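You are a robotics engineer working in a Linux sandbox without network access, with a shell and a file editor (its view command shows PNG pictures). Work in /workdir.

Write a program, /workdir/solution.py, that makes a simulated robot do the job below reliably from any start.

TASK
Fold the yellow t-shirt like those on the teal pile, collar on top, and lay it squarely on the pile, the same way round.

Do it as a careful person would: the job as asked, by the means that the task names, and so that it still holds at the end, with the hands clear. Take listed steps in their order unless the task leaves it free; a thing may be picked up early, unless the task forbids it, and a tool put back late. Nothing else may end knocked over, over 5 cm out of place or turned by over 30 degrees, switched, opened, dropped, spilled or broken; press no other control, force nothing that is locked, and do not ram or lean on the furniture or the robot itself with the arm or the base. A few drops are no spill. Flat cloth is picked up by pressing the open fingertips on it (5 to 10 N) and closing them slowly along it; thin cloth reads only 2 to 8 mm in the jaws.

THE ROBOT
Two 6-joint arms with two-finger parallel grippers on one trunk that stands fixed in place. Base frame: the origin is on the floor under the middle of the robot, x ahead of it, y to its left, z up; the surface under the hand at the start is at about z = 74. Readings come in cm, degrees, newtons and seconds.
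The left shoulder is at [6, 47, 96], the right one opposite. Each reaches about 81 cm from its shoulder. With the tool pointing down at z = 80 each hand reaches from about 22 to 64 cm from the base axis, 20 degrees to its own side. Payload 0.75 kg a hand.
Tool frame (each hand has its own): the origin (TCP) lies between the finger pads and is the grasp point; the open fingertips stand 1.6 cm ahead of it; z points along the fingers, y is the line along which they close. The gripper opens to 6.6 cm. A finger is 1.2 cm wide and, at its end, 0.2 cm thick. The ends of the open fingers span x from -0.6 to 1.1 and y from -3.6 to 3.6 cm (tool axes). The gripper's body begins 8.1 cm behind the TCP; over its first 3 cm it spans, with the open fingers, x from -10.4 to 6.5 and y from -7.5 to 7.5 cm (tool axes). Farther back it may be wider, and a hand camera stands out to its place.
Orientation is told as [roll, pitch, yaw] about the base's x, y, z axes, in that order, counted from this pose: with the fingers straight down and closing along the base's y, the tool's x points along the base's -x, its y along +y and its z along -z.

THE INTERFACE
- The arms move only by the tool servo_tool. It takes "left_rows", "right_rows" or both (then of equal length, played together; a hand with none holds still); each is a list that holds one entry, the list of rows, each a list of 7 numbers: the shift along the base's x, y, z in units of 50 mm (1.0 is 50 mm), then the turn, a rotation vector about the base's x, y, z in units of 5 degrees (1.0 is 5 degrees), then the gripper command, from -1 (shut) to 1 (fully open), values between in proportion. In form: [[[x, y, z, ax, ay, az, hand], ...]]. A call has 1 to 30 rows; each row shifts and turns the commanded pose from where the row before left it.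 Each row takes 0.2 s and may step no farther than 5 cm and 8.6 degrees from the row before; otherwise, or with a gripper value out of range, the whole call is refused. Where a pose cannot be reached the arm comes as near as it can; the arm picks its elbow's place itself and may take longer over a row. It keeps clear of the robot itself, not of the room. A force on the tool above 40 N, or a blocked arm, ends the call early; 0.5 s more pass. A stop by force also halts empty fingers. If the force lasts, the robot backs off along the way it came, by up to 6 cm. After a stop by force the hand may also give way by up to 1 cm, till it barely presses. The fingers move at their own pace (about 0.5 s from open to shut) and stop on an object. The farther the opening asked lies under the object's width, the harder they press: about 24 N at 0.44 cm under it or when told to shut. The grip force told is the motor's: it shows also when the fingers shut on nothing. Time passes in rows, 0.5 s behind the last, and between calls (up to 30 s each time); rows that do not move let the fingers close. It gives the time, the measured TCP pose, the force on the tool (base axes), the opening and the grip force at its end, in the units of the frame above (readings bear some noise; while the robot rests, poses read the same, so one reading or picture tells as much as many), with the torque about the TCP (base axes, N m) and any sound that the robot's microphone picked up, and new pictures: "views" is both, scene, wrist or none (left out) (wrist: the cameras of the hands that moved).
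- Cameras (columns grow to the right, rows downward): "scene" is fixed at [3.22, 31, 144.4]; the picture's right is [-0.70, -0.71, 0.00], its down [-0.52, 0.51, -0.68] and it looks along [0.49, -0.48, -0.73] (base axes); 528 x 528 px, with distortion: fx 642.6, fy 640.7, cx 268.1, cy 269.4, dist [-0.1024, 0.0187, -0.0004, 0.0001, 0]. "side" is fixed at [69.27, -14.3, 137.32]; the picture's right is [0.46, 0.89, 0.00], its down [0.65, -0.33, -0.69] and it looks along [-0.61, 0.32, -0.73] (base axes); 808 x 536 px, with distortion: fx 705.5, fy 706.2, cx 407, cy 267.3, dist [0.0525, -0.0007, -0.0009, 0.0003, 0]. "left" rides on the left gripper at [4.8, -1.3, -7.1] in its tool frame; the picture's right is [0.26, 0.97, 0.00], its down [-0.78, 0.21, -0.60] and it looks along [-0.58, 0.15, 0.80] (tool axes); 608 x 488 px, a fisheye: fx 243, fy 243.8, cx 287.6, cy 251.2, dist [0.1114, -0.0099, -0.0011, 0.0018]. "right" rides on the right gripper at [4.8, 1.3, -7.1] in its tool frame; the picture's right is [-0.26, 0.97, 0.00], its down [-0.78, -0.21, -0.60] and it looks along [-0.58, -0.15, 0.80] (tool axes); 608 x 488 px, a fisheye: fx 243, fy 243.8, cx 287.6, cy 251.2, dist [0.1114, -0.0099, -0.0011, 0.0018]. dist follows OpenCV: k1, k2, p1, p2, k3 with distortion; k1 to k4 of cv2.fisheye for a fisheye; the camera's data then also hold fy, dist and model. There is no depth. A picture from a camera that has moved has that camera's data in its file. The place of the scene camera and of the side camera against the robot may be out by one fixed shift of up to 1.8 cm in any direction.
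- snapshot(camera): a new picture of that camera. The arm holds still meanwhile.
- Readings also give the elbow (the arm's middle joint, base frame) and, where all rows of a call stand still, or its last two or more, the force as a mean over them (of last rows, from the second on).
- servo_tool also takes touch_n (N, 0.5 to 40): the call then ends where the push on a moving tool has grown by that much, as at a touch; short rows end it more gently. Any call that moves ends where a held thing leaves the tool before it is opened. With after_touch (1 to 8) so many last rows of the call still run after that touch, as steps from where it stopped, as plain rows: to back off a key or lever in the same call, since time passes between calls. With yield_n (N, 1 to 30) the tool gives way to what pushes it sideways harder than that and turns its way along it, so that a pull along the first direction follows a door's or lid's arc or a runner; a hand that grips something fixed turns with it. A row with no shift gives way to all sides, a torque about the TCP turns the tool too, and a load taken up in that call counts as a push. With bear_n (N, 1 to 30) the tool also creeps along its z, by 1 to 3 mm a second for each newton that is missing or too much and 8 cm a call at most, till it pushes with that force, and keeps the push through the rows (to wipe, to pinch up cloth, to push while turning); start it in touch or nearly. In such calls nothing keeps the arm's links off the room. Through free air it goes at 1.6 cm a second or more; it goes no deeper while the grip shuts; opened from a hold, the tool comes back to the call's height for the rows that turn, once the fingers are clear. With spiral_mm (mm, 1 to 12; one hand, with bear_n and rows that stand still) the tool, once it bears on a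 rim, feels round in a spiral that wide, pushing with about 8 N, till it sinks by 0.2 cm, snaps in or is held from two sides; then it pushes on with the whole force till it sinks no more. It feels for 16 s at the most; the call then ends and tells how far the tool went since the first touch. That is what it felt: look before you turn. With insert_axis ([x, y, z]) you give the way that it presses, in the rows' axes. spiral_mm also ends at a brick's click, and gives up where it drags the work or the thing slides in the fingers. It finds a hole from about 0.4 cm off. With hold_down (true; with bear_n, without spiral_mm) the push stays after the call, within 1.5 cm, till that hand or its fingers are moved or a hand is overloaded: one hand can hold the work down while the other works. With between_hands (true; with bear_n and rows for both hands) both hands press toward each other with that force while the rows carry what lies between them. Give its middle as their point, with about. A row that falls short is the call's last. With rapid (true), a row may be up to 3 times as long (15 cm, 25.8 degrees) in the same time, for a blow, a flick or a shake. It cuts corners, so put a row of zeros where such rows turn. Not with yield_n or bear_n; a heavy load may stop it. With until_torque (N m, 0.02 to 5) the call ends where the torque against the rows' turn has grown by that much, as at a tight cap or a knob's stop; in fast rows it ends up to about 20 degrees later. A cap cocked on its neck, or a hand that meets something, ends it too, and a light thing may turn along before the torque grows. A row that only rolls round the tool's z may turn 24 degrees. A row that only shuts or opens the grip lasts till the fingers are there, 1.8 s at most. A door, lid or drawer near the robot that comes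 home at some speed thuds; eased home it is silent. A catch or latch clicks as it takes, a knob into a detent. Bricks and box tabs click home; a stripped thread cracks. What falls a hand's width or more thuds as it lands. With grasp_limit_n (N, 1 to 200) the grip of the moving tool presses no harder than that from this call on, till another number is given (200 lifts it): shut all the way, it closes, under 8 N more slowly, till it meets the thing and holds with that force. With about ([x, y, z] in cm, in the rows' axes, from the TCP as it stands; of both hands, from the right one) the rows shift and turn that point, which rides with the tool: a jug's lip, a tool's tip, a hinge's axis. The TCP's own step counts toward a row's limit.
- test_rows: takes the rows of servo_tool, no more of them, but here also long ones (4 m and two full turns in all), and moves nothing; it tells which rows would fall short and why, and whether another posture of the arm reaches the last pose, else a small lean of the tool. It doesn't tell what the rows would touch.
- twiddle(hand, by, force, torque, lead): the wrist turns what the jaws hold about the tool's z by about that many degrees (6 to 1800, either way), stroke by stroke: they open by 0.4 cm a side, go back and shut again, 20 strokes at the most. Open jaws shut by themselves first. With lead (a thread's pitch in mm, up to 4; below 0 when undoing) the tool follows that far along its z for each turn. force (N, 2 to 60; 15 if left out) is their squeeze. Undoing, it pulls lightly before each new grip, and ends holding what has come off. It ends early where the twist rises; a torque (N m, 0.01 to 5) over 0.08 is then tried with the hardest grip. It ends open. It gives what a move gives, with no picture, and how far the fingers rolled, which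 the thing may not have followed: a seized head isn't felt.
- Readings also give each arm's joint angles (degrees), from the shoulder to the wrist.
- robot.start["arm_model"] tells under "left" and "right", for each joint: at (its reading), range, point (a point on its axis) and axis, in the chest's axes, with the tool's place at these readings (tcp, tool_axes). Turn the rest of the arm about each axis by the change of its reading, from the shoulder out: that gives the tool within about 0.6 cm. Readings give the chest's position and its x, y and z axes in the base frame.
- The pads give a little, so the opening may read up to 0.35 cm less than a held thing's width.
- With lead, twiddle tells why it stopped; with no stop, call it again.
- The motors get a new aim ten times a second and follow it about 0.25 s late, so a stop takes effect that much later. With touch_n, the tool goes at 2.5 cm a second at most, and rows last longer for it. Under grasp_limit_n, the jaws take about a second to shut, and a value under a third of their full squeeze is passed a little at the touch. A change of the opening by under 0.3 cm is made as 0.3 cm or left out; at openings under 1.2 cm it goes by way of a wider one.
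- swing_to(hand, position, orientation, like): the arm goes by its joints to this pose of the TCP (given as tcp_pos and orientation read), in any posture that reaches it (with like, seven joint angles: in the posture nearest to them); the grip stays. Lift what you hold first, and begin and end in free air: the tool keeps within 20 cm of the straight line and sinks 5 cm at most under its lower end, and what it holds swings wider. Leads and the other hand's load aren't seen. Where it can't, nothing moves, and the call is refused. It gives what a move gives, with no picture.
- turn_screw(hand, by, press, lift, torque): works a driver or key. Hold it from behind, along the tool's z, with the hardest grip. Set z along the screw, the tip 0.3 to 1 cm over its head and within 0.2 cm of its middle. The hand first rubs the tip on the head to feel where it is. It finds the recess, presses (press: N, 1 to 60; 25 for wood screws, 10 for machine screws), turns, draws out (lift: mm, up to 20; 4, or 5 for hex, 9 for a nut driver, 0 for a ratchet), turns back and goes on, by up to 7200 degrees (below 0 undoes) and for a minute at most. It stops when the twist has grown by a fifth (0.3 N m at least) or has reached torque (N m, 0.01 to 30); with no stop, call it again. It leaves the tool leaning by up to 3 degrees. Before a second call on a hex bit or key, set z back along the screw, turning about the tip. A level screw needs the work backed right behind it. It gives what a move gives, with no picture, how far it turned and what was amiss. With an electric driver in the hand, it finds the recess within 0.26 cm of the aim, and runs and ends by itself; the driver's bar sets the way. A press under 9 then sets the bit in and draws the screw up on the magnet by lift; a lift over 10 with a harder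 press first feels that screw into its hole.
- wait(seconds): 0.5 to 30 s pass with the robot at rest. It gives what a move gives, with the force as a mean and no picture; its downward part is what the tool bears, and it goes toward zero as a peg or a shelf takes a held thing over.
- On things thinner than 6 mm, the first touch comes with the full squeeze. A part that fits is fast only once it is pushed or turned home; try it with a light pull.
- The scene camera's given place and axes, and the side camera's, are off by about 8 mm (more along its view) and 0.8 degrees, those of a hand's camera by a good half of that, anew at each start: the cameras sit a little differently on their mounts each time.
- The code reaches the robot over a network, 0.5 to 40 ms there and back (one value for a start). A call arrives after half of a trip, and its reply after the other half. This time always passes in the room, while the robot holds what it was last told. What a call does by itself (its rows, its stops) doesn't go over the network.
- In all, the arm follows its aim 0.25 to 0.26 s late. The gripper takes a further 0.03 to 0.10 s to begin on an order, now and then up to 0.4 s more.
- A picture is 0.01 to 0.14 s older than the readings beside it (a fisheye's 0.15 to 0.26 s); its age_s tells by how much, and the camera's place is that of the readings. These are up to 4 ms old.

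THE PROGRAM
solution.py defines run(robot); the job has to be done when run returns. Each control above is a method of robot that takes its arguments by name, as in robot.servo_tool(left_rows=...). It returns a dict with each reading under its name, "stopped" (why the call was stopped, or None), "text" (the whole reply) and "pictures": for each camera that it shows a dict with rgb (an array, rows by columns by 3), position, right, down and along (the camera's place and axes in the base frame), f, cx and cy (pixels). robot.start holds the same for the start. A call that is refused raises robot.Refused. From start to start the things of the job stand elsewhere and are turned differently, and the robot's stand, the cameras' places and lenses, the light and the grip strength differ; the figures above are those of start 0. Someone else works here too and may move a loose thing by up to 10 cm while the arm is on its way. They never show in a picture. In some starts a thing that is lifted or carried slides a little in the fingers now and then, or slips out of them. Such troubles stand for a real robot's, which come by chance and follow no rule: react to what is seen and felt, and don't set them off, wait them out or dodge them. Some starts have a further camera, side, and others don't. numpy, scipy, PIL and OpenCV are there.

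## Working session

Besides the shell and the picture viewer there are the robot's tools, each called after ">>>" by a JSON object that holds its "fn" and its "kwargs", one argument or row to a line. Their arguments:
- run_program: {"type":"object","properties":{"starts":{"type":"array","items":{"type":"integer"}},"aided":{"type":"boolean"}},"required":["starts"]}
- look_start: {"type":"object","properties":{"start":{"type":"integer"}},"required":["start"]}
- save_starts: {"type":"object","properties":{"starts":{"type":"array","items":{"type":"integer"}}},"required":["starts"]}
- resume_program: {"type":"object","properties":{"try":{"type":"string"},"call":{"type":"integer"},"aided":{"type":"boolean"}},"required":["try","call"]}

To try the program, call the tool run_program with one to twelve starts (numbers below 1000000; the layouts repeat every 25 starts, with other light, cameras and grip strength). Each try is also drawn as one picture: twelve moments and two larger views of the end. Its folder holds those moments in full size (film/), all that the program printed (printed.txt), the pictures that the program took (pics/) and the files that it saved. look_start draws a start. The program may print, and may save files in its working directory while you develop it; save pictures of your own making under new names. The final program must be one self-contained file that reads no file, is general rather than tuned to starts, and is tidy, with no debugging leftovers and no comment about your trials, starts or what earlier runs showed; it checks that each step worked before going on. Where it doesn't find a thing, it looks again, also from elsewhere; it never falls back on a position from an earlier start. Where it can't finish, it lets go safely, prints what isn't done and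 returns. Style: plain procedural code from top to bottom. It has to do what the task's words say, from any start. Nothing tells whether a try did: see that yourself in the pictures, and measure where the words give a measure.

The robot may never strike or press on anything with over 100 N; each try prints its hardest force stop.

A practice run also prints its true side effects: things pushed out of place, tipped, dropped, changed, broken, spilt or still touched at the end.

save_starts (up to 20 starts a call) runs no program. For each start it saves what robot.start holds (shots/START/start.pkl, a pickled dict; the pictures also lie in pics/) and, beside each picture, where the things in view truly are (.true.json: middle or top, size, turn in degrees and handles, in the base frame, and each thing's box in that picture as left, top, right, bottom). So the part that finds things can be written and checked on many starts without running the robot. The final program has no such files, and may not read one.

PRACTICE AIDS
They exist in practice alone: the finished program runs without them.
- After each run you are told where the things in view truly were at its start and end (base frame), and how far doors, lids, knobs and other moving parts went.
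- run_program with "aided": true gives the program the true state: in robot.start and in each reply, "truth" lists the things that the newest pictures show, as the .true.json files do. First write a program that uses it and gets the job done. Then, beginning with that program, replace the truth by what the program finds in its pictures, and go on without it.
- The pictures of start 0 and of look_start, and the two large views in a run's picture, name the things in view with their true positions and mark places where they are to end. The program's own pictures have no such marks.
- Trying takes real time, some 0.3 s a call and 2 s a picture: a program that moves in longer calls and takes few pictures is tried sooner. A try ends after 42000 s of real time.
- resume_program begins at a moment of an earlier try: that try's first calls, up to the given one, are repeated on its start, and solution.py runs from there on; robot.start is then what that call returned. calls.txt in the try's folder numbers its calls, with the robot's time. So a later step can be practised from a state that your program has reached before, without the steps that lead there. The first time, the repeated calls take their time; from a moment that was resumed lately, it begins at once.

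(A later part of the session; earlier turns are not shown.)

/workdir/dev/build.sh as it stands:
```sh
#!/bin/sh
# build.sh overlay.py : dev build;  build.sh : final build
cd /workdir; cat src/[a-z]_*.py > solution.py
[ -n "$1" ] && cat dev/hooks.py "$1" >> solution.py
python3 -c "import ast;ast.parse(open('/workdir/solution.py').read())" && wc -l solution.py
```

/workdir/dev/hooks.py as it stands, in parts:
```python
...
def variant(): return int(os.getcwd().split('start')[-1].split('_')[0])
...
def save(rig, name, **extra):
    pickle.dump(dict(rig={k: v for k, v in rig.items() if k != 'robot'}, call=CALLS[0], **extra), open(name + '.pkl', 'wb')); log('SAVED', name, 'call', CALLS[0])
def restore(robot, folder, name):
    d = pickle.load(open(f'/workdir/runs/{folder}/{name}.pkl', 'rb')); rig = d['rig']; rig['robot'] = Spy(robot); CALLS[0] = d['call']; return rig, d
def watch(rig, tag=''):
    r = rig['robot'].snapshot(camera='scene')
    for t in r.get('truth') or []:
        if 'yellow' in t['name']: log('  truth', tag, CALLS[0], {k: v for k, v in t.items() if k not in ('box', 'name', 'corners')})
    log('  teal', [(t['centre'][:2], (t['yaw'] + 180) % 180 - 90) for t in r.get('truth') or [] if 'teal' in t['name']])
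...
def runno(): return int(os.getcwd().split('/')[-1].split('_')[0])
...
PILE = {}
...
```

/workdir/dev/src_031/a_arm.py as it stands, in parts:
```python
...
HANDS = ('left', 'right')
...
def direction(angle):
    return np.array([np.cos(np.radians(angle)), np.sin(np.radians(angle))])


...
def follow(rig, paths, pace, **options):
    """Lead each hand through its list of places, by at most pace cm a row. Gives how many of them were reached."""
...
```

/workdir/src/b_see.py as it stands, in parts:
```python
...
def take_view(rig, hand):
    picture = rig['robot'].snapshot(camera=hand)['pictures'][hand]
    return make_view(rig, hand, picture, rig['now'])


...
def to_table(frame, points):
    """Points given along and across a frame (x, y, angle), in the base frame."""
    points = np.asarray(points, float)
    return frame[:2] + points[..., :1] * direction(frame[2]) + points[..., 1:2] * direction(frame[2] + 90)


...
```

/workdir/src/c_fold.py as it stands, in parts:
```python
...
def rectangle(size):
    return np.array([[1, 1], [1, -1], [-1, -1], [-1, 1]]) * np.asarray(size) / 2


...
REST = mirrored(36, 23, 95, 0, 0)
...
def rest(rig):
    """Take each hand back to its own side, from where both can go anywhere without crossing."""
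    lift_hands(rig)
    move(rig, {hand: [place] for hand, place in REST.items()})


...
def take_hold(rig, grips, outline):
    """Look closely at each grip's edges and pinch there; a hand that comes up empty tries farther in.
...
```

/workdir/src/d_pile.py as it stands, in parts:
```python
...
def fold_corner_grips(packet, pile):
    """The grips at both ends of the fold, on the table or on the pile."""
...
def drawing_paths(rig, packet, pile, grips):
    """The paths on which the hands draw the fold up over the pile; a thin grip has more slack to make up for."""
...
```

```bash
cd /workdir && grep -n -A28 "SAVED packet2" runs/031_start106/log.txt | head -5; echo; tail -60 runs/031_start106/log.txt | cut -c1-220; echo; cat runs/032_start106/log.txt | cut -c1-200
```

```text
204:SAVED packet2 call 133
205-  truth packet2 134 {'centre': [52.7, 1.6, 75.3], 'top_z': 77.5, 'own_corners': [[58.4, 12.3, 75.8], [63.8, 8.1, 75.7], [47.7, 4.1, 75.0], [58.2, 0.3, 75.7]], 'lies_open': 0.29, 'neck': [58.0, 9.4, 75.3]}
206-  teal [([50.3, -36.5], -14.0), ([51.0, -37.7], -17.0)]
207-#135 t=170.8 real=1329 l [36.  23.  95.   0.   0.   0.   6.6] d=[0.2 0.1 0.7] F=[4.4, -3.6, 1.0] o=6.6 g=0.2 
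208-#136 t=173.2 real=1331 r [ 47.6 -36.5  98.    0.   -5.    0.    6.6] d=[0.  0.2 0.1] F=[8.7, 2.0, 1.2] o=6.56 g=0.0 

#177 t=249.0 real=1751 l [  26.   -21.6   87.  -101.8   15.     0.     2.6] d=[-0.1  0.  -0.8] F=[-0.1, 0.7, -1.8] o=2.64 g=0.0 
#177 t=249.0 real=1751 r [ 35.6 -35.7  87.  -11.8   0.    0.    2.6] d=[-0.  -0.1  0.1] F=[-0.4, 0.5, -3.3] o=2.56 g=0.0 
#178 t=253.3 real=1757 l [36.  23.  95.   0.   0.   0.   6.6] d=[ 0.  -0.3  1.6] F=[4.8, -3.2, -0.5] o=6.6 g=0.0 
#179 t=255.0 real=1758 r [ 36.9 -22.7  98.    0.   -5.    0.    6.6] d=[-0.2 -0.1 -0.3] F=[-5.8, -4.6, -1.6] o=6.6 g=0.2 
#181 t=257.8 real=1761 r [ 38.8 -19.8  98.  -70.   -5.    0.    6.6] d=[0.2 0.1 0.1] F=[-5.2, -4.1, -1.7] o=6.6 g=0.1 
#183 t=260.2 real=1764 r [  41.8  -20.4   98.  -130.    -5.     0.     6.6] d=[ 0.3 -0.  -0. ] F=[-5.6, -4.0, -1.7] o=6.6 g=0.1 
PACKET end1 {'frame': array([ 38.84, -23.09,  35.53]), 'size': array([20.33, 19.03]), 'miss': np.float64(1.655974540986736)} rel [-1.1   0.22] 1.4
SAVED end1 call 184
  truth end1 185 {'centre': [38.2, -23.6, 79.1], 'top_z': 81.4, 'own_corners': [[46.9, -14.4, 77.9], [51.1, -21.0, 76.6], [34.3, -19.8, 79.4], [43.4, -25.8, 79.6]], 'lies_open': 0.28, 'neck': [45.1, -17.4, 79.3]}
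  teal [([36.0, -25.4], 37.0), ([37.7, -24.4], 35.0)]
TROUBLE The shirt is folded to 20.3 x 19.0 cm and lies on the pile, turned by 1 degrees, its edges within 2.0 cm of the pile's.
STROKE [ 39.88 -22.66  34.12] [ 43.74 -35.99  -1.76] 0.34 [ 35.48 -10.86] -56
#186 t=265.1 real=1770 r [ 35.5 -10.9  78.2 -55.9  20.    0.    6.6] d=[-0.4 -0.2 -0. ] F=[1.0, 1.7, 1.8] o=6.6 g=0.1 
#187 t=271.1 real=1870 r [ 47.1 -24.9  89.  -91.8  20.    0.    6.6] d=[ 0.1  0.3 -0.7] F=[-0.4, -0.7, -2.8] o=6.6 g=0.2 
#188 t=271.8 real=1871 l [36.  23.  95.   0.   0.   0.   6.6] d=[ 0.1 -0.   0.1] F=[0.2, -0.7, 1.7] o=6.6 g=0.0 
#189 t=275.1 real=1873 r [ 40.7 -36.   98.    0.   -5.    0.    6.6] d=[ 0.1 -0.   0.9] F=[-0.3, -0.4, -3.2] o=6.6 g=0.1 
#191 t=277.9 real=1877 r [ 42.7 -33.2  98.  -70.   -5.    0.    6.6] d=[ 0.1  0.1 -0.2] F=[-5.0, -1.8, -1.9] o=6.6 g=0.2 
#193 t=280.3 real=1879 r [  45.7  -33.7   98.  -130.    -5.     0.     6.6] d=[ 0.1 -0.4 -0. ] F=[-5.7, -2.3, -1.1] o=6.6 g=0.0 
PACKET end2 {'frame': array([ 41.83, -36.03,  -7.35]), 'size': array([20.01, 18.51]), 'miss': np.float64(1.5243545766714848)}
SAVED end2 call 194
  truth end2 195 {'centre': [41.0, -35.8, 79.1], 'top_z': 81.4, 'own_corners': [[53.7, -35.2, 77.8], [52.3, -42.8, 76.7], [40.9, -30.3, 79.3], [43.3, -41.0, 79.6]], 'lies_open': 0.28, 'neck': [50.3, -36.1, 79.2]}
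  teal [([38.2, -35.5], -7.0), ([40.5, -36.5], -9.0)]
STROKE [ 42.88 -36.41  -8.76] [ 50.35 -37.8  -12.34] 0.08 [ 28.92 -33.7 ] -9
#196 t=286.9 real=1888 r [ 28.9 -33.7  78.2  -8.8  20.    0.    6.6] d=[-0.1  0.2  0.4] F=[0.8, 0.2, 2.2] o=6.6 g=0.1 
   TEXT 197 3 stopped in row 3 (right hand): the force on the tool passed its limit at 62 N (the readings are from after the stop); the commanded pose is now the measured one stops so far: 1, the hardest at 62 N / stoppe
#197 t=288.5 real=1919 r [ 29.4 -33.   77.3  -8.8  20.    0.    6.6] d=[0. 0. 0.] F=[0.9, 0.1, 6.0] o=6.56 g=0.2 
   TEXT 198 3 None stops so far: 1, the hardest at 62 N
#198 t=289.6 real=1942 r [ 29.4 -33.   87.   -8.8  20.    0.    6.6] d=[-0.7 -0.6 -0.5] F=[0.7, 0.4, -3.9] o=6.6 g=0.1 
   TEXT 199 1 None stops so far: 1, the hardest at 62 N
#199 t=290.4 real=1947 l [36.  23.  95.   0.   0.   0.   6.6] d=[-0.   0.1 -0.1] F=[-0.5, 0.2, -0.2] o=6.6 g=0.0 
   TEXT 200 7 None stops so far: 1, the hardest at 62 N
#200 t=292.3 real=1948 r [ 47.3 -37.8  98.    0.   -5.    0.    6.6] d=[-0.   0.  -0.4] F=[-7.1, -0.6, -3.0] o=6.6 g=0.1 
   TEXT 202 11 None stops so far: 1, the hardest at 62 N
#202 t=295.1 real=1951 r [ 49.3 -35.   98.  -70.   -5.    0.    6.6] d=[ 0.2 -0.1 -0.1] F=[-5.2, -1.7, -1.9] o=6.6 g=0.1 
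   TEXT 204 9 None stops so far: 1, the hardest at 62 N
#204 t=297.4 real=1954 r [  52.3  -35.5   98.  -130.    -5.     0.     6.6] d=[ 0.2 -0.2  0. ] F=[-7.6, -1.6, -2.2] o=6.6 g=0.1 
PACKET end3 {'frame': array([ 41.31, -35.76,  -6.74]), 'size': array([21.62, 19.9 ]), 'miss': np.float64(1.6224528369450897)}
SAVED end3 call 205
  truth end3 206 {'centre': [39.2, -35.6, 79.1], 'top_z': 81.5, 'own_corners': [[52.9, -35.6, 78.3], [51.4, -43.6, 76.8], [39.5, -30.0, 79.1], [40.5, -40.2, 79.4]], 'lies_open': 0.3, 'neck': [47.5, -35.6, 79.6]}
  teal [([38.6, -35.5], -7.0), ([41.0, -36.3], -9.0)]
STROKE [ 42.37 -36.14  -8.15] [ 50.47 -37.45 -10.29] 0.04 [ 28.34 -33.82] -8
   TEXT 207 20 None stops so far: 1, the hardest at 62 N
#207 t=303.5 real=1961 r [ 28.3 -33.8  78.2  -8.1  20.    0.    6.6] d=[-0.3  0.1  0.6] F=[1.1, 1.1, 1.9] o=6.6 g=0.0 
   TEXT 208 18 None stops so far: 1, the hardest at 62 N
#208 t=307.6 real=2019 r [ 37.5 -34.8  89.  -10.3  20.    0.    6.6] d=[ 0.1  0.  -0.2] F=[-0.7, -1.0, -4.1] o=6.6 g=0.1 
   TEXT 209 1 None stops so far: 1, the hardest at 62 N
#209 t=308.4 real=2022 l [36.  23.  95.   0.   0.   0.   6.6] d=[-0.1 -0.1  0. ] F=[-1.1, 0.8, -1.5] o=6.6 g=0.1 
   TEXT 210 6 None stops so far: 1, the hardest at 62 N
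#210 t=310.2 real=2023 r [ 47.5 -37.5  98.    0.   -5.    0.    6.6] d=[-0.2  0.1 -0.8] F=[-6.4, -0.7, -2.3] o=6.6 g=0.1 
   TEXT 212 11 None stops so far: 1, the hardest at 62 N
#212 t=313.0 real=2026 r [ 49.4 -34.6  98.  -70.   -5.    0.    6.6] d=[ 0.4 -0.1  0.3] F=[-5.2, -0.8, -1.2] o=6.6 g=0.1 
   TEXT 214 9 None stops so far: 1, the hardest at 62 N
#214 t=315.3 real=2028 r [  52.4  -35.2   98.  -130.    -5.     0.     6.6] d=[ 0.1 -0.3 -0.2] F=[-7.9, -1.8, -1.8] o=6.6 g=0.0 
PACKET end4 {'frame': array([ 50.63, -36.4 ,  -8.  ]), 'size': array([21.99, 20.59]), 'miss': np.float64(1.2113603838514295)}
SAVED end4 call 215
  truth end4 216 {'centre': [48.1, -36.2, 79.3], 'top_z': 82.6, 'own_corners': [[62.1, -36.3, 79.0], [60.8, -44.7, 77.7], [47.4, -30.5, 79.1], [49.0, -40.3, 79.4]], 'lies_open': 0.31, 'neck': [55.3, -35.4, 80.2]}
  teal [([49.4, -36.4], -7.0), ([54.1, -38.1], -11.0)]
   TEXT 217 18 None stops so far: 1, the hardest at 62 N
#217 t=319.7 real=2033 l [36.  23.  95.   0.   0.   0.   6.6] d=[ 0.1 -0.   0. ] F=[0.5, -0.7, -0.1] o=6.6 g=0.2 
#217 t=319.7 real=2033 r [ 36.  -23.   95.    0.    0.    0.    6.6] d=[-0.1 -0.   0.1] F=[4.7, 3.3, 0.2] o=6.6 g=0.1 

#134 t=232.8 real=797 l [36.  23.  95.   0.   0.   0.   6.6] d=[-0.   0.1  0.2] F=[4.6, -3.8, -0.7] o=6.6 g=0.0 
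#134 t=232.8 real=797 r [ 36.  -23.   95.    0.    0.    0.    6.6] d=[0.2 0.1 0.3] F=[5.5, 4.0, 0.6] o=6.56 g=0.1 
#135 t=235.9 real=800 l [ 40.5   1.1  89.  -82.6  15.    0.    6.6] d=[-0.5  0.3 -0.3] F=[-5.4, 6.2, -1.5] o=6.6 g=0.2 
#135 t=235.9 real=800 r [ 54.6 -10.5  89.    7.4   8.5   0.    6.6] d=[-0.5 -0.1 -1. ] F=[-9.0, -6.2, -1.0] o=6.56 g=0.1 
LIES yellow True 191 [0.31 0.37 0.57]
  edge l -128 0.4
  edge l 142 -0.8
  edge l -173 -0.3
  edge r -128 0.0
  edge r -38 -0.6
  edge r -83 -0.2
#138 t=237.5 real=806 l [ 41.   -0.1  76.7 -82.6  15.    0.    4.6] d=[-0.1  0.2 -0.2] F=[2.5, -1.2, 1.1] o=4.64 g=0.0 
#138 t=237.5 real=806 r [ 53.7 -10.2  76.7   7.4   8.5   0.    4.6] d=[ 0.  -0.1  0.2] F=[2.6, 1.7, 2.4] o=4.64 g=0.0 
#139 t=238.4 real=817 l [ 41.   -0.1  74.9 -82.6  15.    0.    4.6] d=[ 0.  -0.1  0.2] F=[-5.5, 6.3, 5.0] o=4.64 g=0.1 
#139 t=238.4 real=817 r [ 53.7 -10.2  74.9   7.4   8.5   0.    4.6] d=[0.2 0.1 0.6] F=[-8.3, -6.1, 4.5] o=4.6 g=0.1 
#140 t=239.9 real=838 l [ 41.   -0.1  74.9 -82.6  15.    0.    4.6] d=[ 0.2 -0.4  0.1] F=[-4.1, 4.3, 7.2] o=4.64 g=0.1 bear
#140 t=239.9 real=838 r [ 53.7 -10.2  74.9   7.4   8.5   0.    4.6] d=[0.3 0.2 0.4] F=[-5.8, -4.4, 7.1] o=4.6 g=0.0 bear
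#141 t=241.8 real=870 l [ 41.   -0.1  74.9 -82.6  15.    0.    4.6] d=[ 2.1 -0.5 -0. ] F=[-7.8, 5.8, 9.0] o=0.6 g=4.7 bear
#141 t=241.8 real=870 r [ 53.7 -10.2  74.9   7.4   8.5   0.    4.6] d=[0.5 2.3 0.5] F=[-9.2, -9.6, 8.4] o=0.4 g=4.9 bear
#142 t=243.3 real=895 l [ 43.6  -0.7  78.  -82.6  15.    0.    0. ] d=[-0.   0.9 -1.5] F=[-1.3, 0.3, -3.3] o=0.56 g=3.5 
#142 t=243.3 real=895 r [53.8 -7.9 78.   7.4  8.5  0.   0. ] d=[-1.  -0.3 -1.9] F=[6.4, 5.4, -2.1] o=0.24 g=32.5 
HELD {'left': (0.56, [43.6, -0.2]), 'right': (0.24, [53.8, -7.6])}
#143 t=244.7 real=915 l [ 47.1  -4.2  78.8 -92.2  15.    0.    0. ] d=[ 0.4 -0.1  0.3] F=[-0.4, 0.2, 0.1] o=0.36 g=33.0 
#143 t=244.7 real=915 r [ 56.1 -13.4  78.8  -2.2   4.2   0.    0. ] d=[-0.1  0.1 -0.2] F=[10.9, 7.9, -2.2] o=0.24 g=33.0 
STEP 0 side [16.34 11.27] 0.6 [([40.4, -22.6], 31.0), ([39.6, -22.6], 32.0)]
STEP 0 scene [16.34 11.27] 0.6 [([40.4, -22.6], 31.0), ([39.6, -22.6], 32.0)]
STEP 0 right [16.34 11.27] 0.6 [([40.4, -22.6], 31.0), ([39.6, -22.6], 32.0)]
#144 t=246.2 real=938 l [  50.6   -7.7   79.7 -101.8   15.     0.     0. ] d=[-0.3 -0.  -0. ] F=[-6.8, 7.0, 2.0] o=0.36 g=33.3 
#144 t=246.2 real=938 r [ 58.3 -18.9  79.7 -11.8   0.    0.    0. ] d=[0.4 0.4 0.3] F=[8.3, 4.9, -1.9] o=0.24 g=33.5 
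STEP 1 side [17.29  6.41] 1.5 [([39.6, -22.6], 32.0), ([40.4, -22.6], 31.0)]
STEP 1 scene [17.29  6.41] 1.5 [([39.6, -22.6], 32.0), ([40.4, -22.6], 31.0)]
STEP 1 right [17.29  6.41] 1.5 [([39.6, -22.6], 32.0), ([40.4, -22.6], 31.0)]
#145 t=247.3 real=955 l [  48.9   -8.8   81.4 -101.8   15.     0.     0. ] d=[ 0.1  0.2 -0.8] F=[-1.7, 1.5, -3.4] o=0.36 g=32.8 
#145 t=247.3 real=955 r [ 56.7 -20.   81.4 -11.8   0.    0.    0. ] d=[-0.1 -0.1 -0.1] F=[11.0, 4.2, -1.5] o=0.2 g=32.6 
STEP 2 side [15.29  6.44] 3.2 [([39.6, -22.6], 32.0), ([40.4, -22.6], 31.0)]
STEP 2 scene [15.29  6.44] 3.2 [([39.6, -22.6], 32.0), ([40.4, -22.6], 31.0)]
STEP 2 right [15.29  6.44] 3.2 [([39.6, -22.6], 32.0), ([40.4, -22.6], 31.0)]
#146 t=248.3 real=972 l [  47.3   -9.8   83.2 -101.8   15.     0.     0. ] d=[ 0.1  0.1 -0.3] F=[5.8, -7.3, -2.6] o=0.36 g=32.8 
#146 t=248.3 real=972 r [ 55.  -21.1  83.2 -11.8   0.    0.    0. ] d=[ 0.2 -0.   0.1] F=[10.3, 5.0, -0.7] o=0.2 g=33.0 
STEP 3 side [13.29  6.47] 5.0 [([39.6, -22.6], 32.0), ([40.4, -22.6], 31.0)]
STEP 3 scene [13.29  6.47] 5.0 [([39.6, -22.6], 32.0), ([40.4, -22.6], 31.0)]
STEP 3 right [13.29  6.47] 5.0 [([39.6, -22.6], 32.0), ([40.4, -22.6], 31.0)]
#147 t=249.4 real=990 l [  44.3  -11.8   83.7 -101.8   15.     0.     0. ] d=[-0.  -0.1  0.4] F=[0.8, -2.5, -2.6] o=0.36 g=32.9 
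#147 t=249.4 real=990 r [ 52.1 -23.   83.7 -11.8   0.    0.    0. ] d=[0.1 0.  0.4] F=[8.6, 3.8, -1.5] o=0.2 g=32.9 
STEP 4 side [9.79 6.53] 5.5 [([39.6, -22.6], 32.0), ([40.4, -22.6], 31.0)]
STEP 4 scene [9.79 6.53] 5.5 [([39.6, -22.6], 32.0), ([40.4, -22.6], 31.0)]
STEP 4 right [9.79 6.53] 5.5 [([39.6, -22.6], 32.0), ([40.4, -22.6], 31.0)]
#148 t=250.4 real=1010 l [  41.4  -13.7   84.2 -101.8   15.     0.     0. ] d=[ 0.2 -0.  -0.4] F=[6.3, -9.0, -1.5] o=0.36 g=33.3 
#148 t=250.4 real=1010 r [ 49.1 -24.9  84.2 -11.8   0.    0.    0. ] d=[0.1 0.  0.3] F=[7.6, 3.3, -1.5] o=0.2 g=33.0 
STEP 5 side [6.29 6.58] 6.0 [([39.6, -22.6], 32.0), ([40.4, -22.6], 31.0)]
STEP 5 scene [6.29 6.58] 6.0 [([39.6, -22.6], 32.0), ([40.4, -22.6], 31.0)]
STEP 5 right [6.29 6.58] 6.0 [([39.6, -22.6], 32.0), ([40.4, -22.6], 31.0)]
#149 t=251.4 real=1028 l [  38.5  -15.6   84.2 -101.8   15.     0.     0. ] d=[ 0.1 -0.1  0.7] F=[-2.3, 4.6, -1.9] o=0.36 g=32.5 
#149 t=251.4 real=1028 r [ 46.2 -26.8  84.2 -11.8   0.    0.    0. ] d=[0.  0.  0.1] F=[6.1, 3.5, -2.1] o=0.2 g=33.1 
STEP 6 side [2.79 6.64] 6.0 [([39.5, -22.7], 32.0), ([40.4, -22.6], 31.0)]
STEP 6 scene [2.79 6.64] 6.0 [([39.5, -22.7], 32.0), ([40.4, -22.6], 31.0)]
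STEP 6 right [2.79 6.64] 6.0 [([39.5, -22.7], 32.0), ([40.4, -22.6], 31.0)]
#150 t=252.6 real=1049 l [  35.5  -17.5   84.2 -101.8   15.     0.     0. ] d=[-0.  0. -0.] F=[0.0, 1.3, 1.1] o=0.36 g=32.9 
#150 t=252.6 real=1049 r [ 43.3 -28.7  84.2 -11.8   0.    0.    0. ] d=[-0.1 -0.1  0.1] F=[5.7, 2.8, -1.3] o=0.2 g=33.1 
STEP 7 side [-0.71  6.69] 6.0 [([39.2, -22.9], 33.0), ([40.4, -22.6], 31.0)]
STEP 7 scene [-0.71  6.69] 6.0 [([39.2, -22.9], 33.0), ([40.4, -22.6], 31.0)]
STEP 7 right [-0.71  6.69] 6.0 [([39.2, -22.9], 33.0), ([40.4, -22.6], 31.0)]
#151 t=253.7 real=1076 l [  32.9  -19.2   82.7 -101.8   15.     0.     0. ] d=[ 0.  -0.1  0.3] F=[1.5, -2.4, 1.1] o=0.36 g=32.9 
#151 t=253.7 real=1076 r [ 40.5 -30.6  82.7 -11.8   0.    0.    0. ] d=[0.  0.1 0.2] F=[5.5, 2.5, -1.7] o=0.2 g=32.6 
STEP 8 side [-3.81  6.74] 4.5 [([39.2, -22.9], 33.0), ([40.4, -22.6], 31.0)]
STEP 8 scene [-3.81  6.74] 4.5 [([39.2, -22.9], 33.0), ([40.4, -22.6], 31.0)]
STEP 8 right [-3.81  6.74] 4.5 [([39.2, -22.9], 33.0), ([40.4, -22.6], 31.0)]
#152 t=254.8 real=1099 l [  30.4  -20.9   81.2 -101.8   15.     0.     0. ] d=[-0.1  0.2 -0.3] F=[-3.9, 8.7, 1.3] o=0.36 g=33.4 
#152 t=254.8 real=1099 r [ 37.7 -32.4  81.2 -11.8   0.    0.    0. ] d=[0.1 0.  0.3] F=[5.5, 2.2, -1.9] o=0.2 g=33.0 
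STEP 9 side [-6.91  6.79] 3.0 [([39.2, -22.9], 33.0), ([40.4, -22.6], 31.0)]
STEP 9 scene [-6.91  6.79] 3.0 [([39.2, -22.9], 33.0), ([40.4, -22.6], 31.0)]
STEP 9 right [-6.91  6.79] 3.0 [([39.2, -22.9], 33.0), ([40.4, -22.6], 31.0)]
#153 t=255.7 real=1121 l [  29.1  -21.7   80.6 -101.8   15.     0.     0. ] d=[ 0.1 -0.2  0.4] F=[-2.3, 4.8, 1.5] o=0.36 g=32.7 
#153 t=255.7 real=1121 r [ 36.4 -33.2  80.6 -11.8   0.    0.    0. ] d=[ 0.   0.1 -0. ] F=[5.2, 1.9, -1.6] o=0.2 g=33.1 
STEP 10 side [-8.41  6.82] 2.4 [([39.2, -22.9], 33.0), ([40.4, -22.6], 31.0)]
STEP 10 scene [-8.41  6.82] 2.4 [([39.2, -22.9], 33.0), ([40.4, -22.6], 31.0)]
STEP 10 right [-8.41  6.82] 2.4 [([39.2, -22.9], 33.0), ([40.4, -22.6], 31.0)]
#154 t=256.5 real=1139 l [  27.8  -22.6   80.  -101.8   15.     0.     0. ] d=[ 0.1  0.1 -0.1] F=[2.0, -2.4, 3.7] o=0.36 g=33.3 
#154 t=256.5 real=1139 r [ 35.2 -34.1  80.  -11.8   0.    0.    0. ] d=[-0.  -0.1  0.1] F=[5.5, 2.1, -2.0] o=0.2 g=33.2 
STEP 11 side [-9.91  6.84] 1.8 [([39.2, -22.9], 33.0), ([40.4, -22.6], 31.0)]
STEP 11 scene [-9.91  6.84] 1.8 [([39.2, -22.9], 33.0), ([40.4, -22.6], 31.0)]
STEP 11 right [-9.91  6.84] 1.8 [([39.2, -22.9], 33.0), ([40.4, -22.6], 31.0)]
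```

```bash
cd /workdir && for s in 106 116 100 102 105 107 111 113 114 123; do echo == $s; grep -B9 "PACKET end1" runs/031_start$s/log.txt | head -0; awk '/^HELD/{buf=""} {buf=buf"\n"$0} /truth end1/{getline x; print buf; print x; exit}' runs/031_start$s/log.txt | grep -vE "^#.*(6\.6\]|2\.6\])|SAVED|truth" | cut -c1-170; grep "teal" runs/031_start$s/log.txt | awk '{a[NR]=$0} END{}' ; awk '/teal \[/{t=$0} /^HELD/{h=t} /truth end1/{print "before:", h; exit}' runs/031_start$s/log.txt; done
```

```text
== 106

HELD {'left': (0.56, [43.5, 0.0]), 'right': (0.36, [53.8, -7.5])}
#175 t=247.3 real=1705 l [  27.9  -22.3   80.  -101.8   15.     0.     0. ] d=[ 0.3 -0.1  0.1] F=[-2.7, 8.6, 3.4] o=0.36 g=32.7 
#175 t=247.3 real=1705 r [ 35.7 -33.7  80.  -11.8   0.    0.    0. ] d=[0.3 0.4 1.2] F=[5.1, 3.2, -2.7] o=0.36 g=32.6 
  teal [([36.0, -25.3], 37.0), ([37.8, -24.4], 35.0)]
PACKET end1 {'frame': array([ 38.84, -23.09,  35.53]), 'size': array([20.33, 19.03]), 'miss': np.float64(1.655974540986736)} rel [-1.1   0.22] 1.4
  teal [([36.0, -25.4], 37.0), ([37.7, -24.4], 35.0)]
before:   teal [([39.6, -22.6], 32.0), ([40.4, -22.6], 31.0)]
== 116

HELD {'left': (0.54, [43.5, 1.4]), 'right': (0.43, [53.2, -7.6])}
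#168 t=248.1 real=1782 l [  28.2  -21.6   80.  -103.2   15.     0.     0. ] d=[0.4 0.4 0. ] F=[-3.4, 10.2, 3.0] o=0.54 g=6.9 
#168 t=248.1 real=1782 r [ 35.5 -33.8  80.  -13.2   0.    0.    0. ] d=[0.5 0.4 1.6] F=[4.2, 2.4, -2.4] o=0.43 g=5.7 
  teal [([36.6, -24.1], 39.0), ([38.4, -23.7], 34.0)]
PACKET end1 {'frame': array([ 39.32, -23.14,  34.64]), 'size': array([20.68, 19.45]), 'miss': np.float64(1.0040816104710295)} rel [-0.24 -0.29] 2.0
  teal [([36.6, -24.1], 39.0), ([38.4, -23.7], 34.0)]
before:   teal [([38.8, -22.5], 32.0), ([39.9, -22.9], 30.0)]
== 100

HELD {'left': (0.53, [43.5, 0.6]), 'right': (0.38, [54.1, -6.6])}
#192 t=282.2 real=1947 l [  27.4  -21.4   80.  -107.1   15.     0.     0. ] d=[0.4 0.1 0.4] F=[-0.1, 2.3, 1.2] o=0.5 g=4.3 
#192 t=282.2 real=1947 r [ 34.6 -33.2  80.  -17.1   0.    0.    0. ] d=[0.3 0.5 1.7] F=[4.0, 2.5, -2.1] o=0.37 g=32.6 
  teal [([37.1, -23.5], 30.0), ([39.0, -23.4], 25.0)]
PACKET end1 {'frame': array([ 39.22, -23.68,  29.64]), 'size': array([21.95, 18.78]), 'miss': np.float64(0.8833684156486742)} rel [ 0.52 -0.84] 0.6
  teal [([37.1, -23.5], 30.0), ([39.0, -23.4], 25.0)]
before:   teal [([37.9, -23.0], 28.0), ([39.0, -23.4], 25.0)]
== 102

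HELD {'left': (0.17, [42.8, 0.9]), 'right': (0.45, [53.5, -7.9])}
#170 t=235.8 real=1973 l [  25.6  -21.8   80.  -106.2   15.     0.     0. ] d=[0.6 0.2 0.1] F=[-1.1, 2.5, 1.1] o=0.17 g=23.6 
#170 t=235.8 real=1973 r [ 34.  -34.   80.  -16.2   0.    0.    0. ] d=[0.7 0.8 1.9] F=[4.9, 2.9, -2.2] o=0.42 g=23.8 
  teal [([38.5, -23.2], 31.0), ([40.1, -23.3], 28.0)]
PACKET end1 {'frame': array([ 38.65, -23.03,  33.55]), 'size': array([22.15, 19.86]), 'miss': np.float64(0.7091393880366113)} rel [ 0.01 -0.02] 3.7
  teal [([38.5, -23.2], 31.0), ([40.1, -23.3], 28.0)]
before:   teal [([39.2, -22.9], 30.0), ([40.3, -23.2], 27.0)]
== 105

HELD {'left': (0.24, [42.6, 0.7]), 'right': (0.45, [53.5, -7.7])}
#175 t=253.1 real=1693 l [  26.3  -20.8   80.  -105.7   15.     0.     0. ] d=[0.5 0.3 0.1] F=[-0.7, 2.9, 1.2] o=0.22 g=31.3 
#175 t=253.1 real=1693 r [ 34.2 -33.3  80.  -15.7   0.    0.    0. ] d=[0.3 0.4 1.6] F=[4.2, 2.6, -0.8] o=0.43 g=3.9 
  teal [([38.3, -22.2], 31.0), ([39.7, -22.3], 28.0)]
PACKET end1 {'frame': array([ 38.41, -22.37,  33.86]), 'size': array([21.94, 19.17]), 'miss': np.float64(0.9295806198362873)} rel [-0.2   0.33] 3.5
  teal [([38.3, -22.2], 31.0), ([39.7, -22.3], 28.0)]
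before:   teal [([38.6, -21.9], 30.0), ([39.7, -22.3], 28.0)]
== 107

HELD {'left': (0.26, [43.1, 1.0]), 'right': (0.66, [54.0, -6.8])}
#185 t=273.3 real=1745 l [  26.5  -19.8   80.  -109.1   15.     0.     0. ] d=[ 0.4 -0.   0.3] F=[-2.1, 4.5, 1.5] o=0.23 g=22.0 
#185 t=273.3 real=1745 r [ 33.8 -32.2  80.  -19.1   0.    0.    0. ] d=[0.2 0.3 1.2] F=[5.2, 3.4, -1.9] o=0.66 g=5.0 
  teal [([38.6, -22.0], 27.0), ([39.8, -22.4], 24.0)]
PACKET end1 {'frame': array([ 37.87, -22.25,  27.48]), 'size': array([21.58, 18.38]), 'miss': np.float64(0.8019339767524422)} rel [-0.57  0.28] 0.4
  teal [([38.6, -22.0], 27.0), ([39.8, -22.4], 24.0)]
before:   teal [([38.7, -22.0], 27.0), ([39.8, -22.4], 24.0)]
== 111

HELD {'left': (0.4, [43.1, -0.2]), 'right': (0.55, [54.2, -8.2])}
#193 t=275.6 real=1864 l [  27.1  -20.1   80.  -108.6   15.     0.     0. ] d=[0.6 0.2 0.2] F=[-2.8, 9.3, 2.1] o=0.36 g=23.4 
#193 t=275.6 real=1864 r [ 34.3 -32.9  80.  -18.6   0.    0.    0. ] d=[0.2 0.3 1.3] F=[4.8, 1.1, -2.9] o=0.38 g=23.2 
  teal [([38.5, -22.8], 27.0), ([39.8, -23.2], 24.0)]
PACKET end1 {'frame': array([ 39.12, -22.32,  26.8 ]), 'size': array([22.51, 20.4 ]), 'miss': np.float64(0.9980864930591825)} rel [ 0.12 -0.25] -0.8
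  teal [([38.5, -22.8], 27.0), ([39.8, -23.2], 24.0)]
before:   teal [([38.6, -22.8], 27.0), ([39.8, -23.2], 24.0)]
== 113

HELD {'left': (0.31, [42.4, 1.1]), 'right': (0.48, [54.0, -7.9])}
#193 t=279.4 real=1817 l [  26.9  -20.1   80.  -108.    15.     0.     0. ] d=[0.4 0.2 0.3] F=[-0.6, 2.1, 1.2] o=0.31 g=32.9 
#193 t=279.4 real=1817 r [ 34.6 -33.8  80.  -18.    0.    0.    0. ] d=[0.2 0.4 1.5] F=[3.8, 2.9, -1.4] o=0.48 g=32.8 
  teal [([39.0, -22.2], 27.0), ([40.0, -22.2], 25.0)]
PACKET end1 {'frame': array([ 38.41, -23.38,  26.7 ]), 'size': array([21.5, 20.2]), 'miss': np.float64(0.8363413321257649)} rel [-0.83 -0.11] -1.4
  teal [([39.0, -22.2], 27.0), ([40.0, -22.2], 25.0)]
before:   teal [([39.0, -22.2], 27.0), ([40.0, -22.2], 25.0)]
== 114

HELD {'left': (0.44, [43.7, -0.2]), 'right': (0.37, [54.3, -7.4])}
   TEXT 190 24 None left hand out of reach, approached as far as the arm can: row 24 (row 24: the arm would meet the robot's body; short by 0.4 cm and 0.0 degrees)
#190 t=272.8 real=1809 l [  26.4  -23.2   80.  -103.8   15.     0.     0. ] d=[0.7 0.1 0.7] F=[2.2, -1.5, 1.6] o=0.44 g=24.5 
#190 t=272.8 real=1809 r [ 33.9 -34.9  80.  -13.8   0.    0.    0. ] d=[0.  0.4 1.2] F=[4.1, 3.0, -1.4] o=0.37 g=24.4 
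  teal [([37.4, -24.8], 32.0), ([38.8, -24.7], 28.0)]
   TEXT 192 1 None left hand out of reach, approached as far as the arm can: row 1 (row 1: the arm would meet the robot's body; short by 1.1 cm and 2.0 degrees)
PACKET end1 {'frame': array([ 37.08, -23.93,  30.17]), 'size': array([22.8, 19.7]), 'miss': np.float64(0.8062452665092504)} rel [-0.6   0.45] -2.1
  teal [([37.4, -24.8], 32.0), ([38.8, -24.7], 28.0)]
before:   teal [([37.9, -24.5], 31.0), ([38.8, -24.7], 28.0)]
== 123

HELD {'left': (0.36, [42.8, 0.5]), 'right': (0.36, [53.6, -7.6])}
#163 t=225.2 real=1612 l [  27.2  -21.3   80.  -105.9   15.     0.     0. ] d=[0.1 0.2 0.1] F=[-2.8, 7.9, 1.9] o=0.35 g=22.6 
#163 t=225.2 real=1612 r [ 34.5 -33.7  80.  -15.9   0.    0.    0. ] d=[0.3 0.5 1.4] F=[4.7, 1.9, -1.8] o=0.35 g=21.2 
  teal [([38.7, -22.8], 31.0), ([40.0, -22.9], 28.0)]
PACKET end1 {'frame': array([ 38.54, -22.26,  32.68]), 'size': array([21.75, 19.66]), 'miss': np.float64(0.9522605311654869)} rel [-0.13  0.8 ] 2.5
  teal [([38.7, -22.8], 31.0), ([40.0, -22.9], 28.0)]
before:   teal [([38.9, -22.7], 30.0), ([40.0, -22.9], 28.0)]
```

```bash
cd /workdir && python3 dev/mont.py 2>&1 | tail -3; cat dev/mont.py; ls runs/031_start106/pics | tail -30; ls runs/031_start106
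```

```text
    out,cols,w=sys.argv[1],int(sys.argv[2]),int(sys.argv[3])
               ~~~~~~~~^^^
IndexError: list index out of range
import cv2,numpy as np,sys
def mont(ims,cols,w=None):
    if w: ims=[cv2.resize(i,(w,int(i.shape[0]*w/i.shape[1])),interpolation=cv2.INTER_AREA) for i in ims]
    h=max(i.shape[0] for i in ims); w=max(i.shape[1] for i in ims)
    rows=(len(ims)+cols-1)//cols
    out=np.zeros((rows*h,cols*w,3),np.uint8)
    for k,i in enumerate(ims):
        r,c=divmod(k,cols); out[r*h:r*h+i.shape[0],c*w:c*w+i.shape[1]]=i
    return out
if __name__=='__main__':
    out,cols,w=sys.argv[1],int(sys.argv[2]),int(sys.argv[3])
    ims=[]
    for f in sys.argv[4:]:
        i=cv2.imread(f)
        if i is None: continue
        cv2.putText(i,f[-26:],(4,16),0,0.55,(0,0,255),2); ims.append(i)
    cv2.imwrite(out,mont(ims,cols,w))
211_right.json
211_right.png
213_right.json
213_right.png
214_scene.json
214_scene.png
220_right.json
220_right.png
222_right.json
222_right.png
224_right.json
224_right.png
225_scene.json
225_scene.png
231_right.json
231_right.png
233_right.json
233_right.png
236_right.json
236_right.png
237_scene.json
237_scene.png
242_right.json
242_right.png
244_right.json
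244_right.png
247_right.json
247_right.png
248_scene.json
248_scene.png
calls.txt
end1.pkl
end1.png
end2.pkl
end2.png
end3.pkl
end3.png
end4.pkl
end4.png
film
film.png
log.txt
packet1.pkl
packet1.png
packet2.pkl
packet2.png
pics
printed.txt
solution.py
top0_1.pkl
top0_1.png
top0_2.pkl
top0_2.png
top1_1.pkl
top1_1.png
top1_2.pkl
top1_2.png
top2_1.pkl
top2_1.png
```

```bash
cd /workdir && cat > dev/e22.py <<'EOF'
CASE = {106: ([39.88, -22.66, 34.12], [22.75, 18.62]), 116: ([39.36, -22.76, 32.64], [23.19, 18.98])}
def run(robot):
    s = variant(); rig, d = restore(robot, f'031_start{s}', 'packet2'); rig['now'] = robot.wait(seconds=0.5)
    pace = {33: 2.0, 34: 0.8}[runno()]
    pile = {'frame': np.array(CASE[s][0]), 'size': np.array(CASE[s][1])}; PILE.update(pile); packet = d['packet']
    rig['left']['place'] = REST['left']; rig['right']['place'] = np.r_[pile['frame'][:2] - 3 * direction(-130), 98, -130, -5, 0, 6.6]
    grips = fold_corner_grips(packet, pile); rest(rig)
    take_hold(rig, grips, to_table(packet['frame'], rectangle(packet['size'])))
    paths = drawing_paths(rig, packet, pile, grips)
    follow(rig, {h: p[:-2] for h, p in paths.items()}, pace); watch(rig, 'high')
    save(rig, 'high', views=[take_view(rig, h) for h in HANDS], pile=pile)
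    follow(rig, {h: p[-2:-1] for h, p in paths.items()}, pace); watch(rig, 'mid')
    save(rig, 'mid', views=[take_view(rig, h) for h in HANDS], pile=pile)
    follow(rig, {h: p[-1:] for h, p in paths.items()}, pace); watch(rig, 'low')
    save(rig, 'low', views=[take_view(rig, h) for h in HANDS], pile=pile)
EOF
dev/build.sh dev/e22.py
```

```text
1294 solution.py
```

>>> {"fn": "resume_program", "kwargs": {
  "try": "031_start106",
  "call": 165,
  "aided": true
}}

```text
start 106: the program ran to its end; ended at 249 s after 22 calls; force stops 0; side effects: tee pile was pushed out of place; child tee is still touched; picture: runs/033_start106/film.png
truly, at the start (base frame, cm): yellow t-shirt middle [43.5, 6.5, 74.2], its own corners (two of the hem, then the upper outer ends) [[20.5, -10.3, 74.2], [20.2, 22.9, 74.2], [54.8, 31.8, 74.3], [55.2, -18.6, 74.3]], the middle of its top edge [63.8, 6.7, 74.2], 100% lying open
truly, at the end (base frame, cm): yellow t-shirt middle [38.2, -24.0, 79.3], its own corners (two of the hem, then the upper outer ends) [[47.2, -15.3, 79.1], [51.6, -21.8, 79.6], [34.5, -19.9, 79.2], [43.2, -26.7, 79.6]], the middle of its top edge [45.5, -18.4, 79.5], 29% lying open; folded teal t-shirt middle [39.5, -22.7, 77.1], turned -58.0 degrees; folded teal t-shirt middle [40.4, -22.6, 75.0], turned -59.0 degrees
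```

>>> {"fn": "resume_program", "kwargs": {
  "try": "031_start106",
  "call": 165,
  "aided": true
}}

```text
start 106: the program ran to its end; ended at 256 s after 23 calls; force stops 0; side effects: tee pile was pushed out of place; child tee is still touched; picture: runs/034_start106/film.png
truly, at the start (base frame, cm): yellow t-shirt middle [43.5, 6.5, 74.2], its own corners (two of the hem, then the upper outer ends) [[20.5, -10.3, 74.2], [20.2, 22.9, 74.2], [54.8, 31.8, 74.3], [55.2, -18.6, 74.3]], the middle of its top edge [63.8, 6.7, 74.2], 100% lying open
truly, at the end (base frame, cm): yellow t-shirt middle [38.2, -23.8, 79.3], its own corners (two of the hem, then the upper outer ends) [[46.9, -14.7, 79.3], [51.4, -21.0, 79.7], [34.3, -19.9, 79.2], [43.2, -26.3, 79.6]], the middle of its top edge [45.2, -17.9, 79.5], 29% lying open; folded teal t-shirt middle [39.6, -22.6, 77.1], turned -58.0 degrees; folded teal t-shirt middle [40.4, -22.6, 75.0], turned -59.0 degrees
```

```bash
cd /workdir && for r in 033 034; do grep -A30 HELD runs/${r}_start106/log.txt | grep -v truth| cut -c1-170; done; diff <(sed -n '/^def drawing_paths/,/^def report/p' dev/src_031/d_pile.py) <(sed -n '/^def drawing_paths/,/^def report/p' src/d_pile.py); grep -B12 -A2 "#175 t=247.3 real=1705 l" runs/031_start106/log.txt | cut -c1-170; sed -n '160,180p' runs/031_start106/calls.txt | cut -c1-200
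```

```text
HELD {'left': (0.56, [43.5, -0.1]), 'right': (0.4, [53.8, -7.5])}
#143 t=246.8 real=141 l [  35.5  -17.4   84.2 -101.8   15.     0.     0. ] d=[ 0.4 -0.1 -0.3] F=[-0.8, 1.9, -0.9] o=0.36 g=33.0 
#143 t=246.8 real=141 r [ 43.3 -28.6  84.2 -11.8   0.    0.    0. ] d=[0.4 0.3 0.9] F=[5.6, 3.2, -1.5] o=0.4 g=33.0 
  teal [([39.5, -22.7], 32.0), ([40.4, -22.6], 31.0)]
SAVED high call 146
#147 t=248.3 real=165 l [  30.3  -20.8   81.2 -101.8   15.     0.     0. ] d=[-0.2  0.   0.7] F=[-2.0, 6.2, 1.5] o=0.36 g=33.1 
#147 t=248.3 real=165 r [ 38.1 -32.   81.2 -11.8   0.    0.    0. ] d=[-0.   0.2  0.2] F=[6.1, 2.2, -2.8] o=0.4 g=33.1 
  teal [([39.5, -22.7], 32.0), ([40.4, -22.6], 31.0)]
SAVED mid call 150
#151 t=249.4 real=182 l [  27.8  -22.5   80.  -101.8   15.     0.     0. ] d=[0.1 0.1 0.1] F=[1.1, -1.7, 2.1] o=0.36 g=33.1 
#151 t=249.4 real=182 r [ 35.6 -33.7  80.  -11.8   0.    0.    0. ] d=[ 0.  -0.1  0.2] F=[4.1, 1.9, -2.2] o=0.4 g=32.7 
  teal [([39.5, -22.7], 32.0), ([40.4, -22.6], 31.0)]
SAVED low call 154
HELD {'left': (0.56, [43.5, -0.2]), 'right': (0.44, [53.8, -7.5])}
#144 t=252.1 real=233 l [  35.5  -17.5   84.2 -101.8   15.     0.     0. ] d=[ 0.3 -0.   0.3] F=[2.9, -4.6, 0.1] o=0.36 g=33.1 
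#144 t=252.1 real=233 r [ 43.4 -28.6  84.2 -11.8   0.    0.    0. ] d=[ 0.  -0.   0.5] F=[6.5, 3.7, -1.1] o=0.44 g=8.8 
  teal [([39.6, -22.6], 32.0), ([40.4, -22.6], 31.0)]
SAVED high call 147
#148 t=254.6 real=286 l [  30.3  -20.9   81.2 -101.8   15.     0.     0. ] d=[-0.1 -0.   0.2] F=[-1.0, 2.0, 0.8] o=0.36 g=32.8 
#148 t=254.6 real=286 r [ 38.2 -32.   81.2 -11.8   0.    0.    0. ] d=[0.  0.1 0.4] F=[5.2, 1.0, -1.7] o=0.44 g=8.3 
  teal [([39.6, -22.6], 32.0), ([40.4, -22.6], 31.0)]
SAVED mid call 151
#152 t=256.2 real=327 l [  27.8  -22.5   80.  -101.8   15.     0.     0. ] d=[0.1 0.  0.2] F=[1.3, -3.5, 2.7] o=0.36 g=32.9 
#152 t=256.2 real=327 r [ 35.7 -33.7  80.  -11.8   0.    0.    0. ] d=[0.1 0.1 0.1] F=[5.4, 2.5, -1.9] o=0.44 g=8.5 
  teal [([39.6, -22.6], 32.0), ([40.4, -22.6], 31.0)]
SAVED low call 155
9c9
<         stations = [station for station in ((26, 1.5), (22, 5), (15, 6), (8, 6)) if station[0] < distance + 2]
---
>         stations = [station for station in ((26, 1.5), (22, TUNE['climb'] - 1), (15, TUNE['climb']), (8, TUNE['climb'])) if station[0] < distance + 2]
11c11
<                        for ahead, up in [*stations, (3 - lag, 3), (-lag, 1.8)]]
---
>                        for ahead, up in [*stations, (3 - lag, TUNE['low_end'] + 1.2), (-lag, TUNE['low_end'])]]
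  edge r -83 -0.4
#170 t=236.5 real=1413 l [ 41.    0.1  76.7 -82.6  15.    0.    4.6] d=[-0.2  0.1 -0.2] F=[1.5, -0.5, 1.2] o=4.64 g=0.0 
#170 t=236.5 real=1413 r [ 53.8 -10.   76.7   7.4   9.    0.    4.6] d=[-0.  -0.2  0.1] F=[2.3, 1.5, 2.6] o=4.64 g=0.0 
#171 t=237.4 real=1430 l [ 41.    0.1  74.9 -82.6  15.    0.    4.6] d=[0.1 0.1 0.2] F=[-4.8, 6.6, 5.0] o=4.64 g=0.0 
#171 t=237.4 real=1430 r [ 53.8 -10.   74.9   7.4   9.    0.    4.6] d=[0.1 0.1 0.6] F=[-9.2, -6.7, 4.5] o=4.6 g=0.0 
#172 t=238.9 real=1465 l [ 41.    0.1  74.9 -82.6  15.    0.    4.6] d=[ 0.2 -0.1  0. ] F=[-3.6, 4.7, 6.4] o=4.64 g=0.0 bear
#172 t=238.9 real=1465 r [ 53.8 -10.   74.9   7.4   9.    0.    4.6] d=[0.3 0.3 0.5] F=[-7.8, -7.4, 7.8] o=4.6 g=0.0 bear
#173 t=240.9 real=1524 l [ 41.    0.1  74.9 -82.6  15.    0.    4.6] d=[ 2.1 -0.4 -0. ] F=[-6.6, 5.8, 8.5] o=0.56 g=3.8 bear
#173 t=240.9 real=1524 r [ 53.8 -10.   74.9   7.4   9.    0.    4.6] d=[0.5 2.3 0.5] F=[-9.5, -9.4, 8.3] o=0.4 g=33.0 bear
#174 t=241.8 real=1556 l [ 43.5  -0.4  78.  -82.6  15.    0.    0. ] d=[ 0.3  0.8 -1. ] F=[-1.9, 1.2, -2.6] o=0.56 g=3.8 
#174 t=241.8 real=1556 r [53.8 -7.8 78.   7.4  9.   0.   0. ] d=[-0.7  0.  -1.6] F=[10.3, 8.4, -2.2] o=0.36 g=33.5 
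HELD {'left': (0.56, [43.5, 0.0]), 'right': (0.36, [53.8, -7.5])}
#175 t=247.3 real=1705 l [  27.9  -22.3   80.  -101.8   15.     0.     0. ] d=[ 0.3 -0.1  0.1] F=[-2.7, 8.6, 3.4] o=0.36 g=32.7 
#175 t=247.3 real=1705 r [ 35.7 -33.7  80.  -11.8   0.    0.    0. ] d=[0.3 0.4 1.2] F=[5.1, 3.2, -2.7] o=0.36 g=32.6 
  truth held 176 {'centre': [38.2, -23.6, 79.2], 'top_z': 81.9, 'own_corners': [[46.9, -14.3, 78.2], [51.2, -21.0, 76.8], [34.2, -19.9, 79.4], [43.3, -25.9, 79.6]], 'lies
160 222.2 s snapshot
161 225.0 s servo_tool
162 225.0 s snapshot
163 227.4 s servo_tool
164 227.4 s snapshot
165 227.6 s snapshot
166 231.8 s servo_tool
167 235.0 s servo_tool
168 235.0 s snapshot
169 235.1 s snapshot
170 236.5 s servo_tool
171 237.4 s servo_tool
172 238.9 s servo_tool
173 240.9 s servo_tool
174 241.8 s servo_tool
175 247.3 s servo_tool
176 247.3 s snapshot
177 249.0 s servo_tool
178 253.3 s servo_tool
179 255.0 s servo_tool
180 255.0 s snapshot
```

```bash
cd /workdir && ls runs/034_start106/pics/*.png; python3 dev/mont.py /tmp/m.png 2 608 $(ls runs/034_start106/pics/*_left.png runs/034_start106/pics/*_right.png | sort | tail -6)
```

```text
runs/034_start106/pics/196_scene.png
runs/034_start106/pics/200_left.png
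runs/034_start106/pics/201_right.png
runs/034_start106/pics/210_scene.png
runs/034_start106/pics/211_left.png
runs/034_start106/pics/212_right.png
runs/034_start106/pics/214_scene.png
runs/034_start106/pics/215_left.png
runs/034_start106/pics/216_right.png
runs/034_start106/pics/218_scene.png
runs/034_start106/pics/219_left.png
runs/034_start106/pics/220_right.png
```

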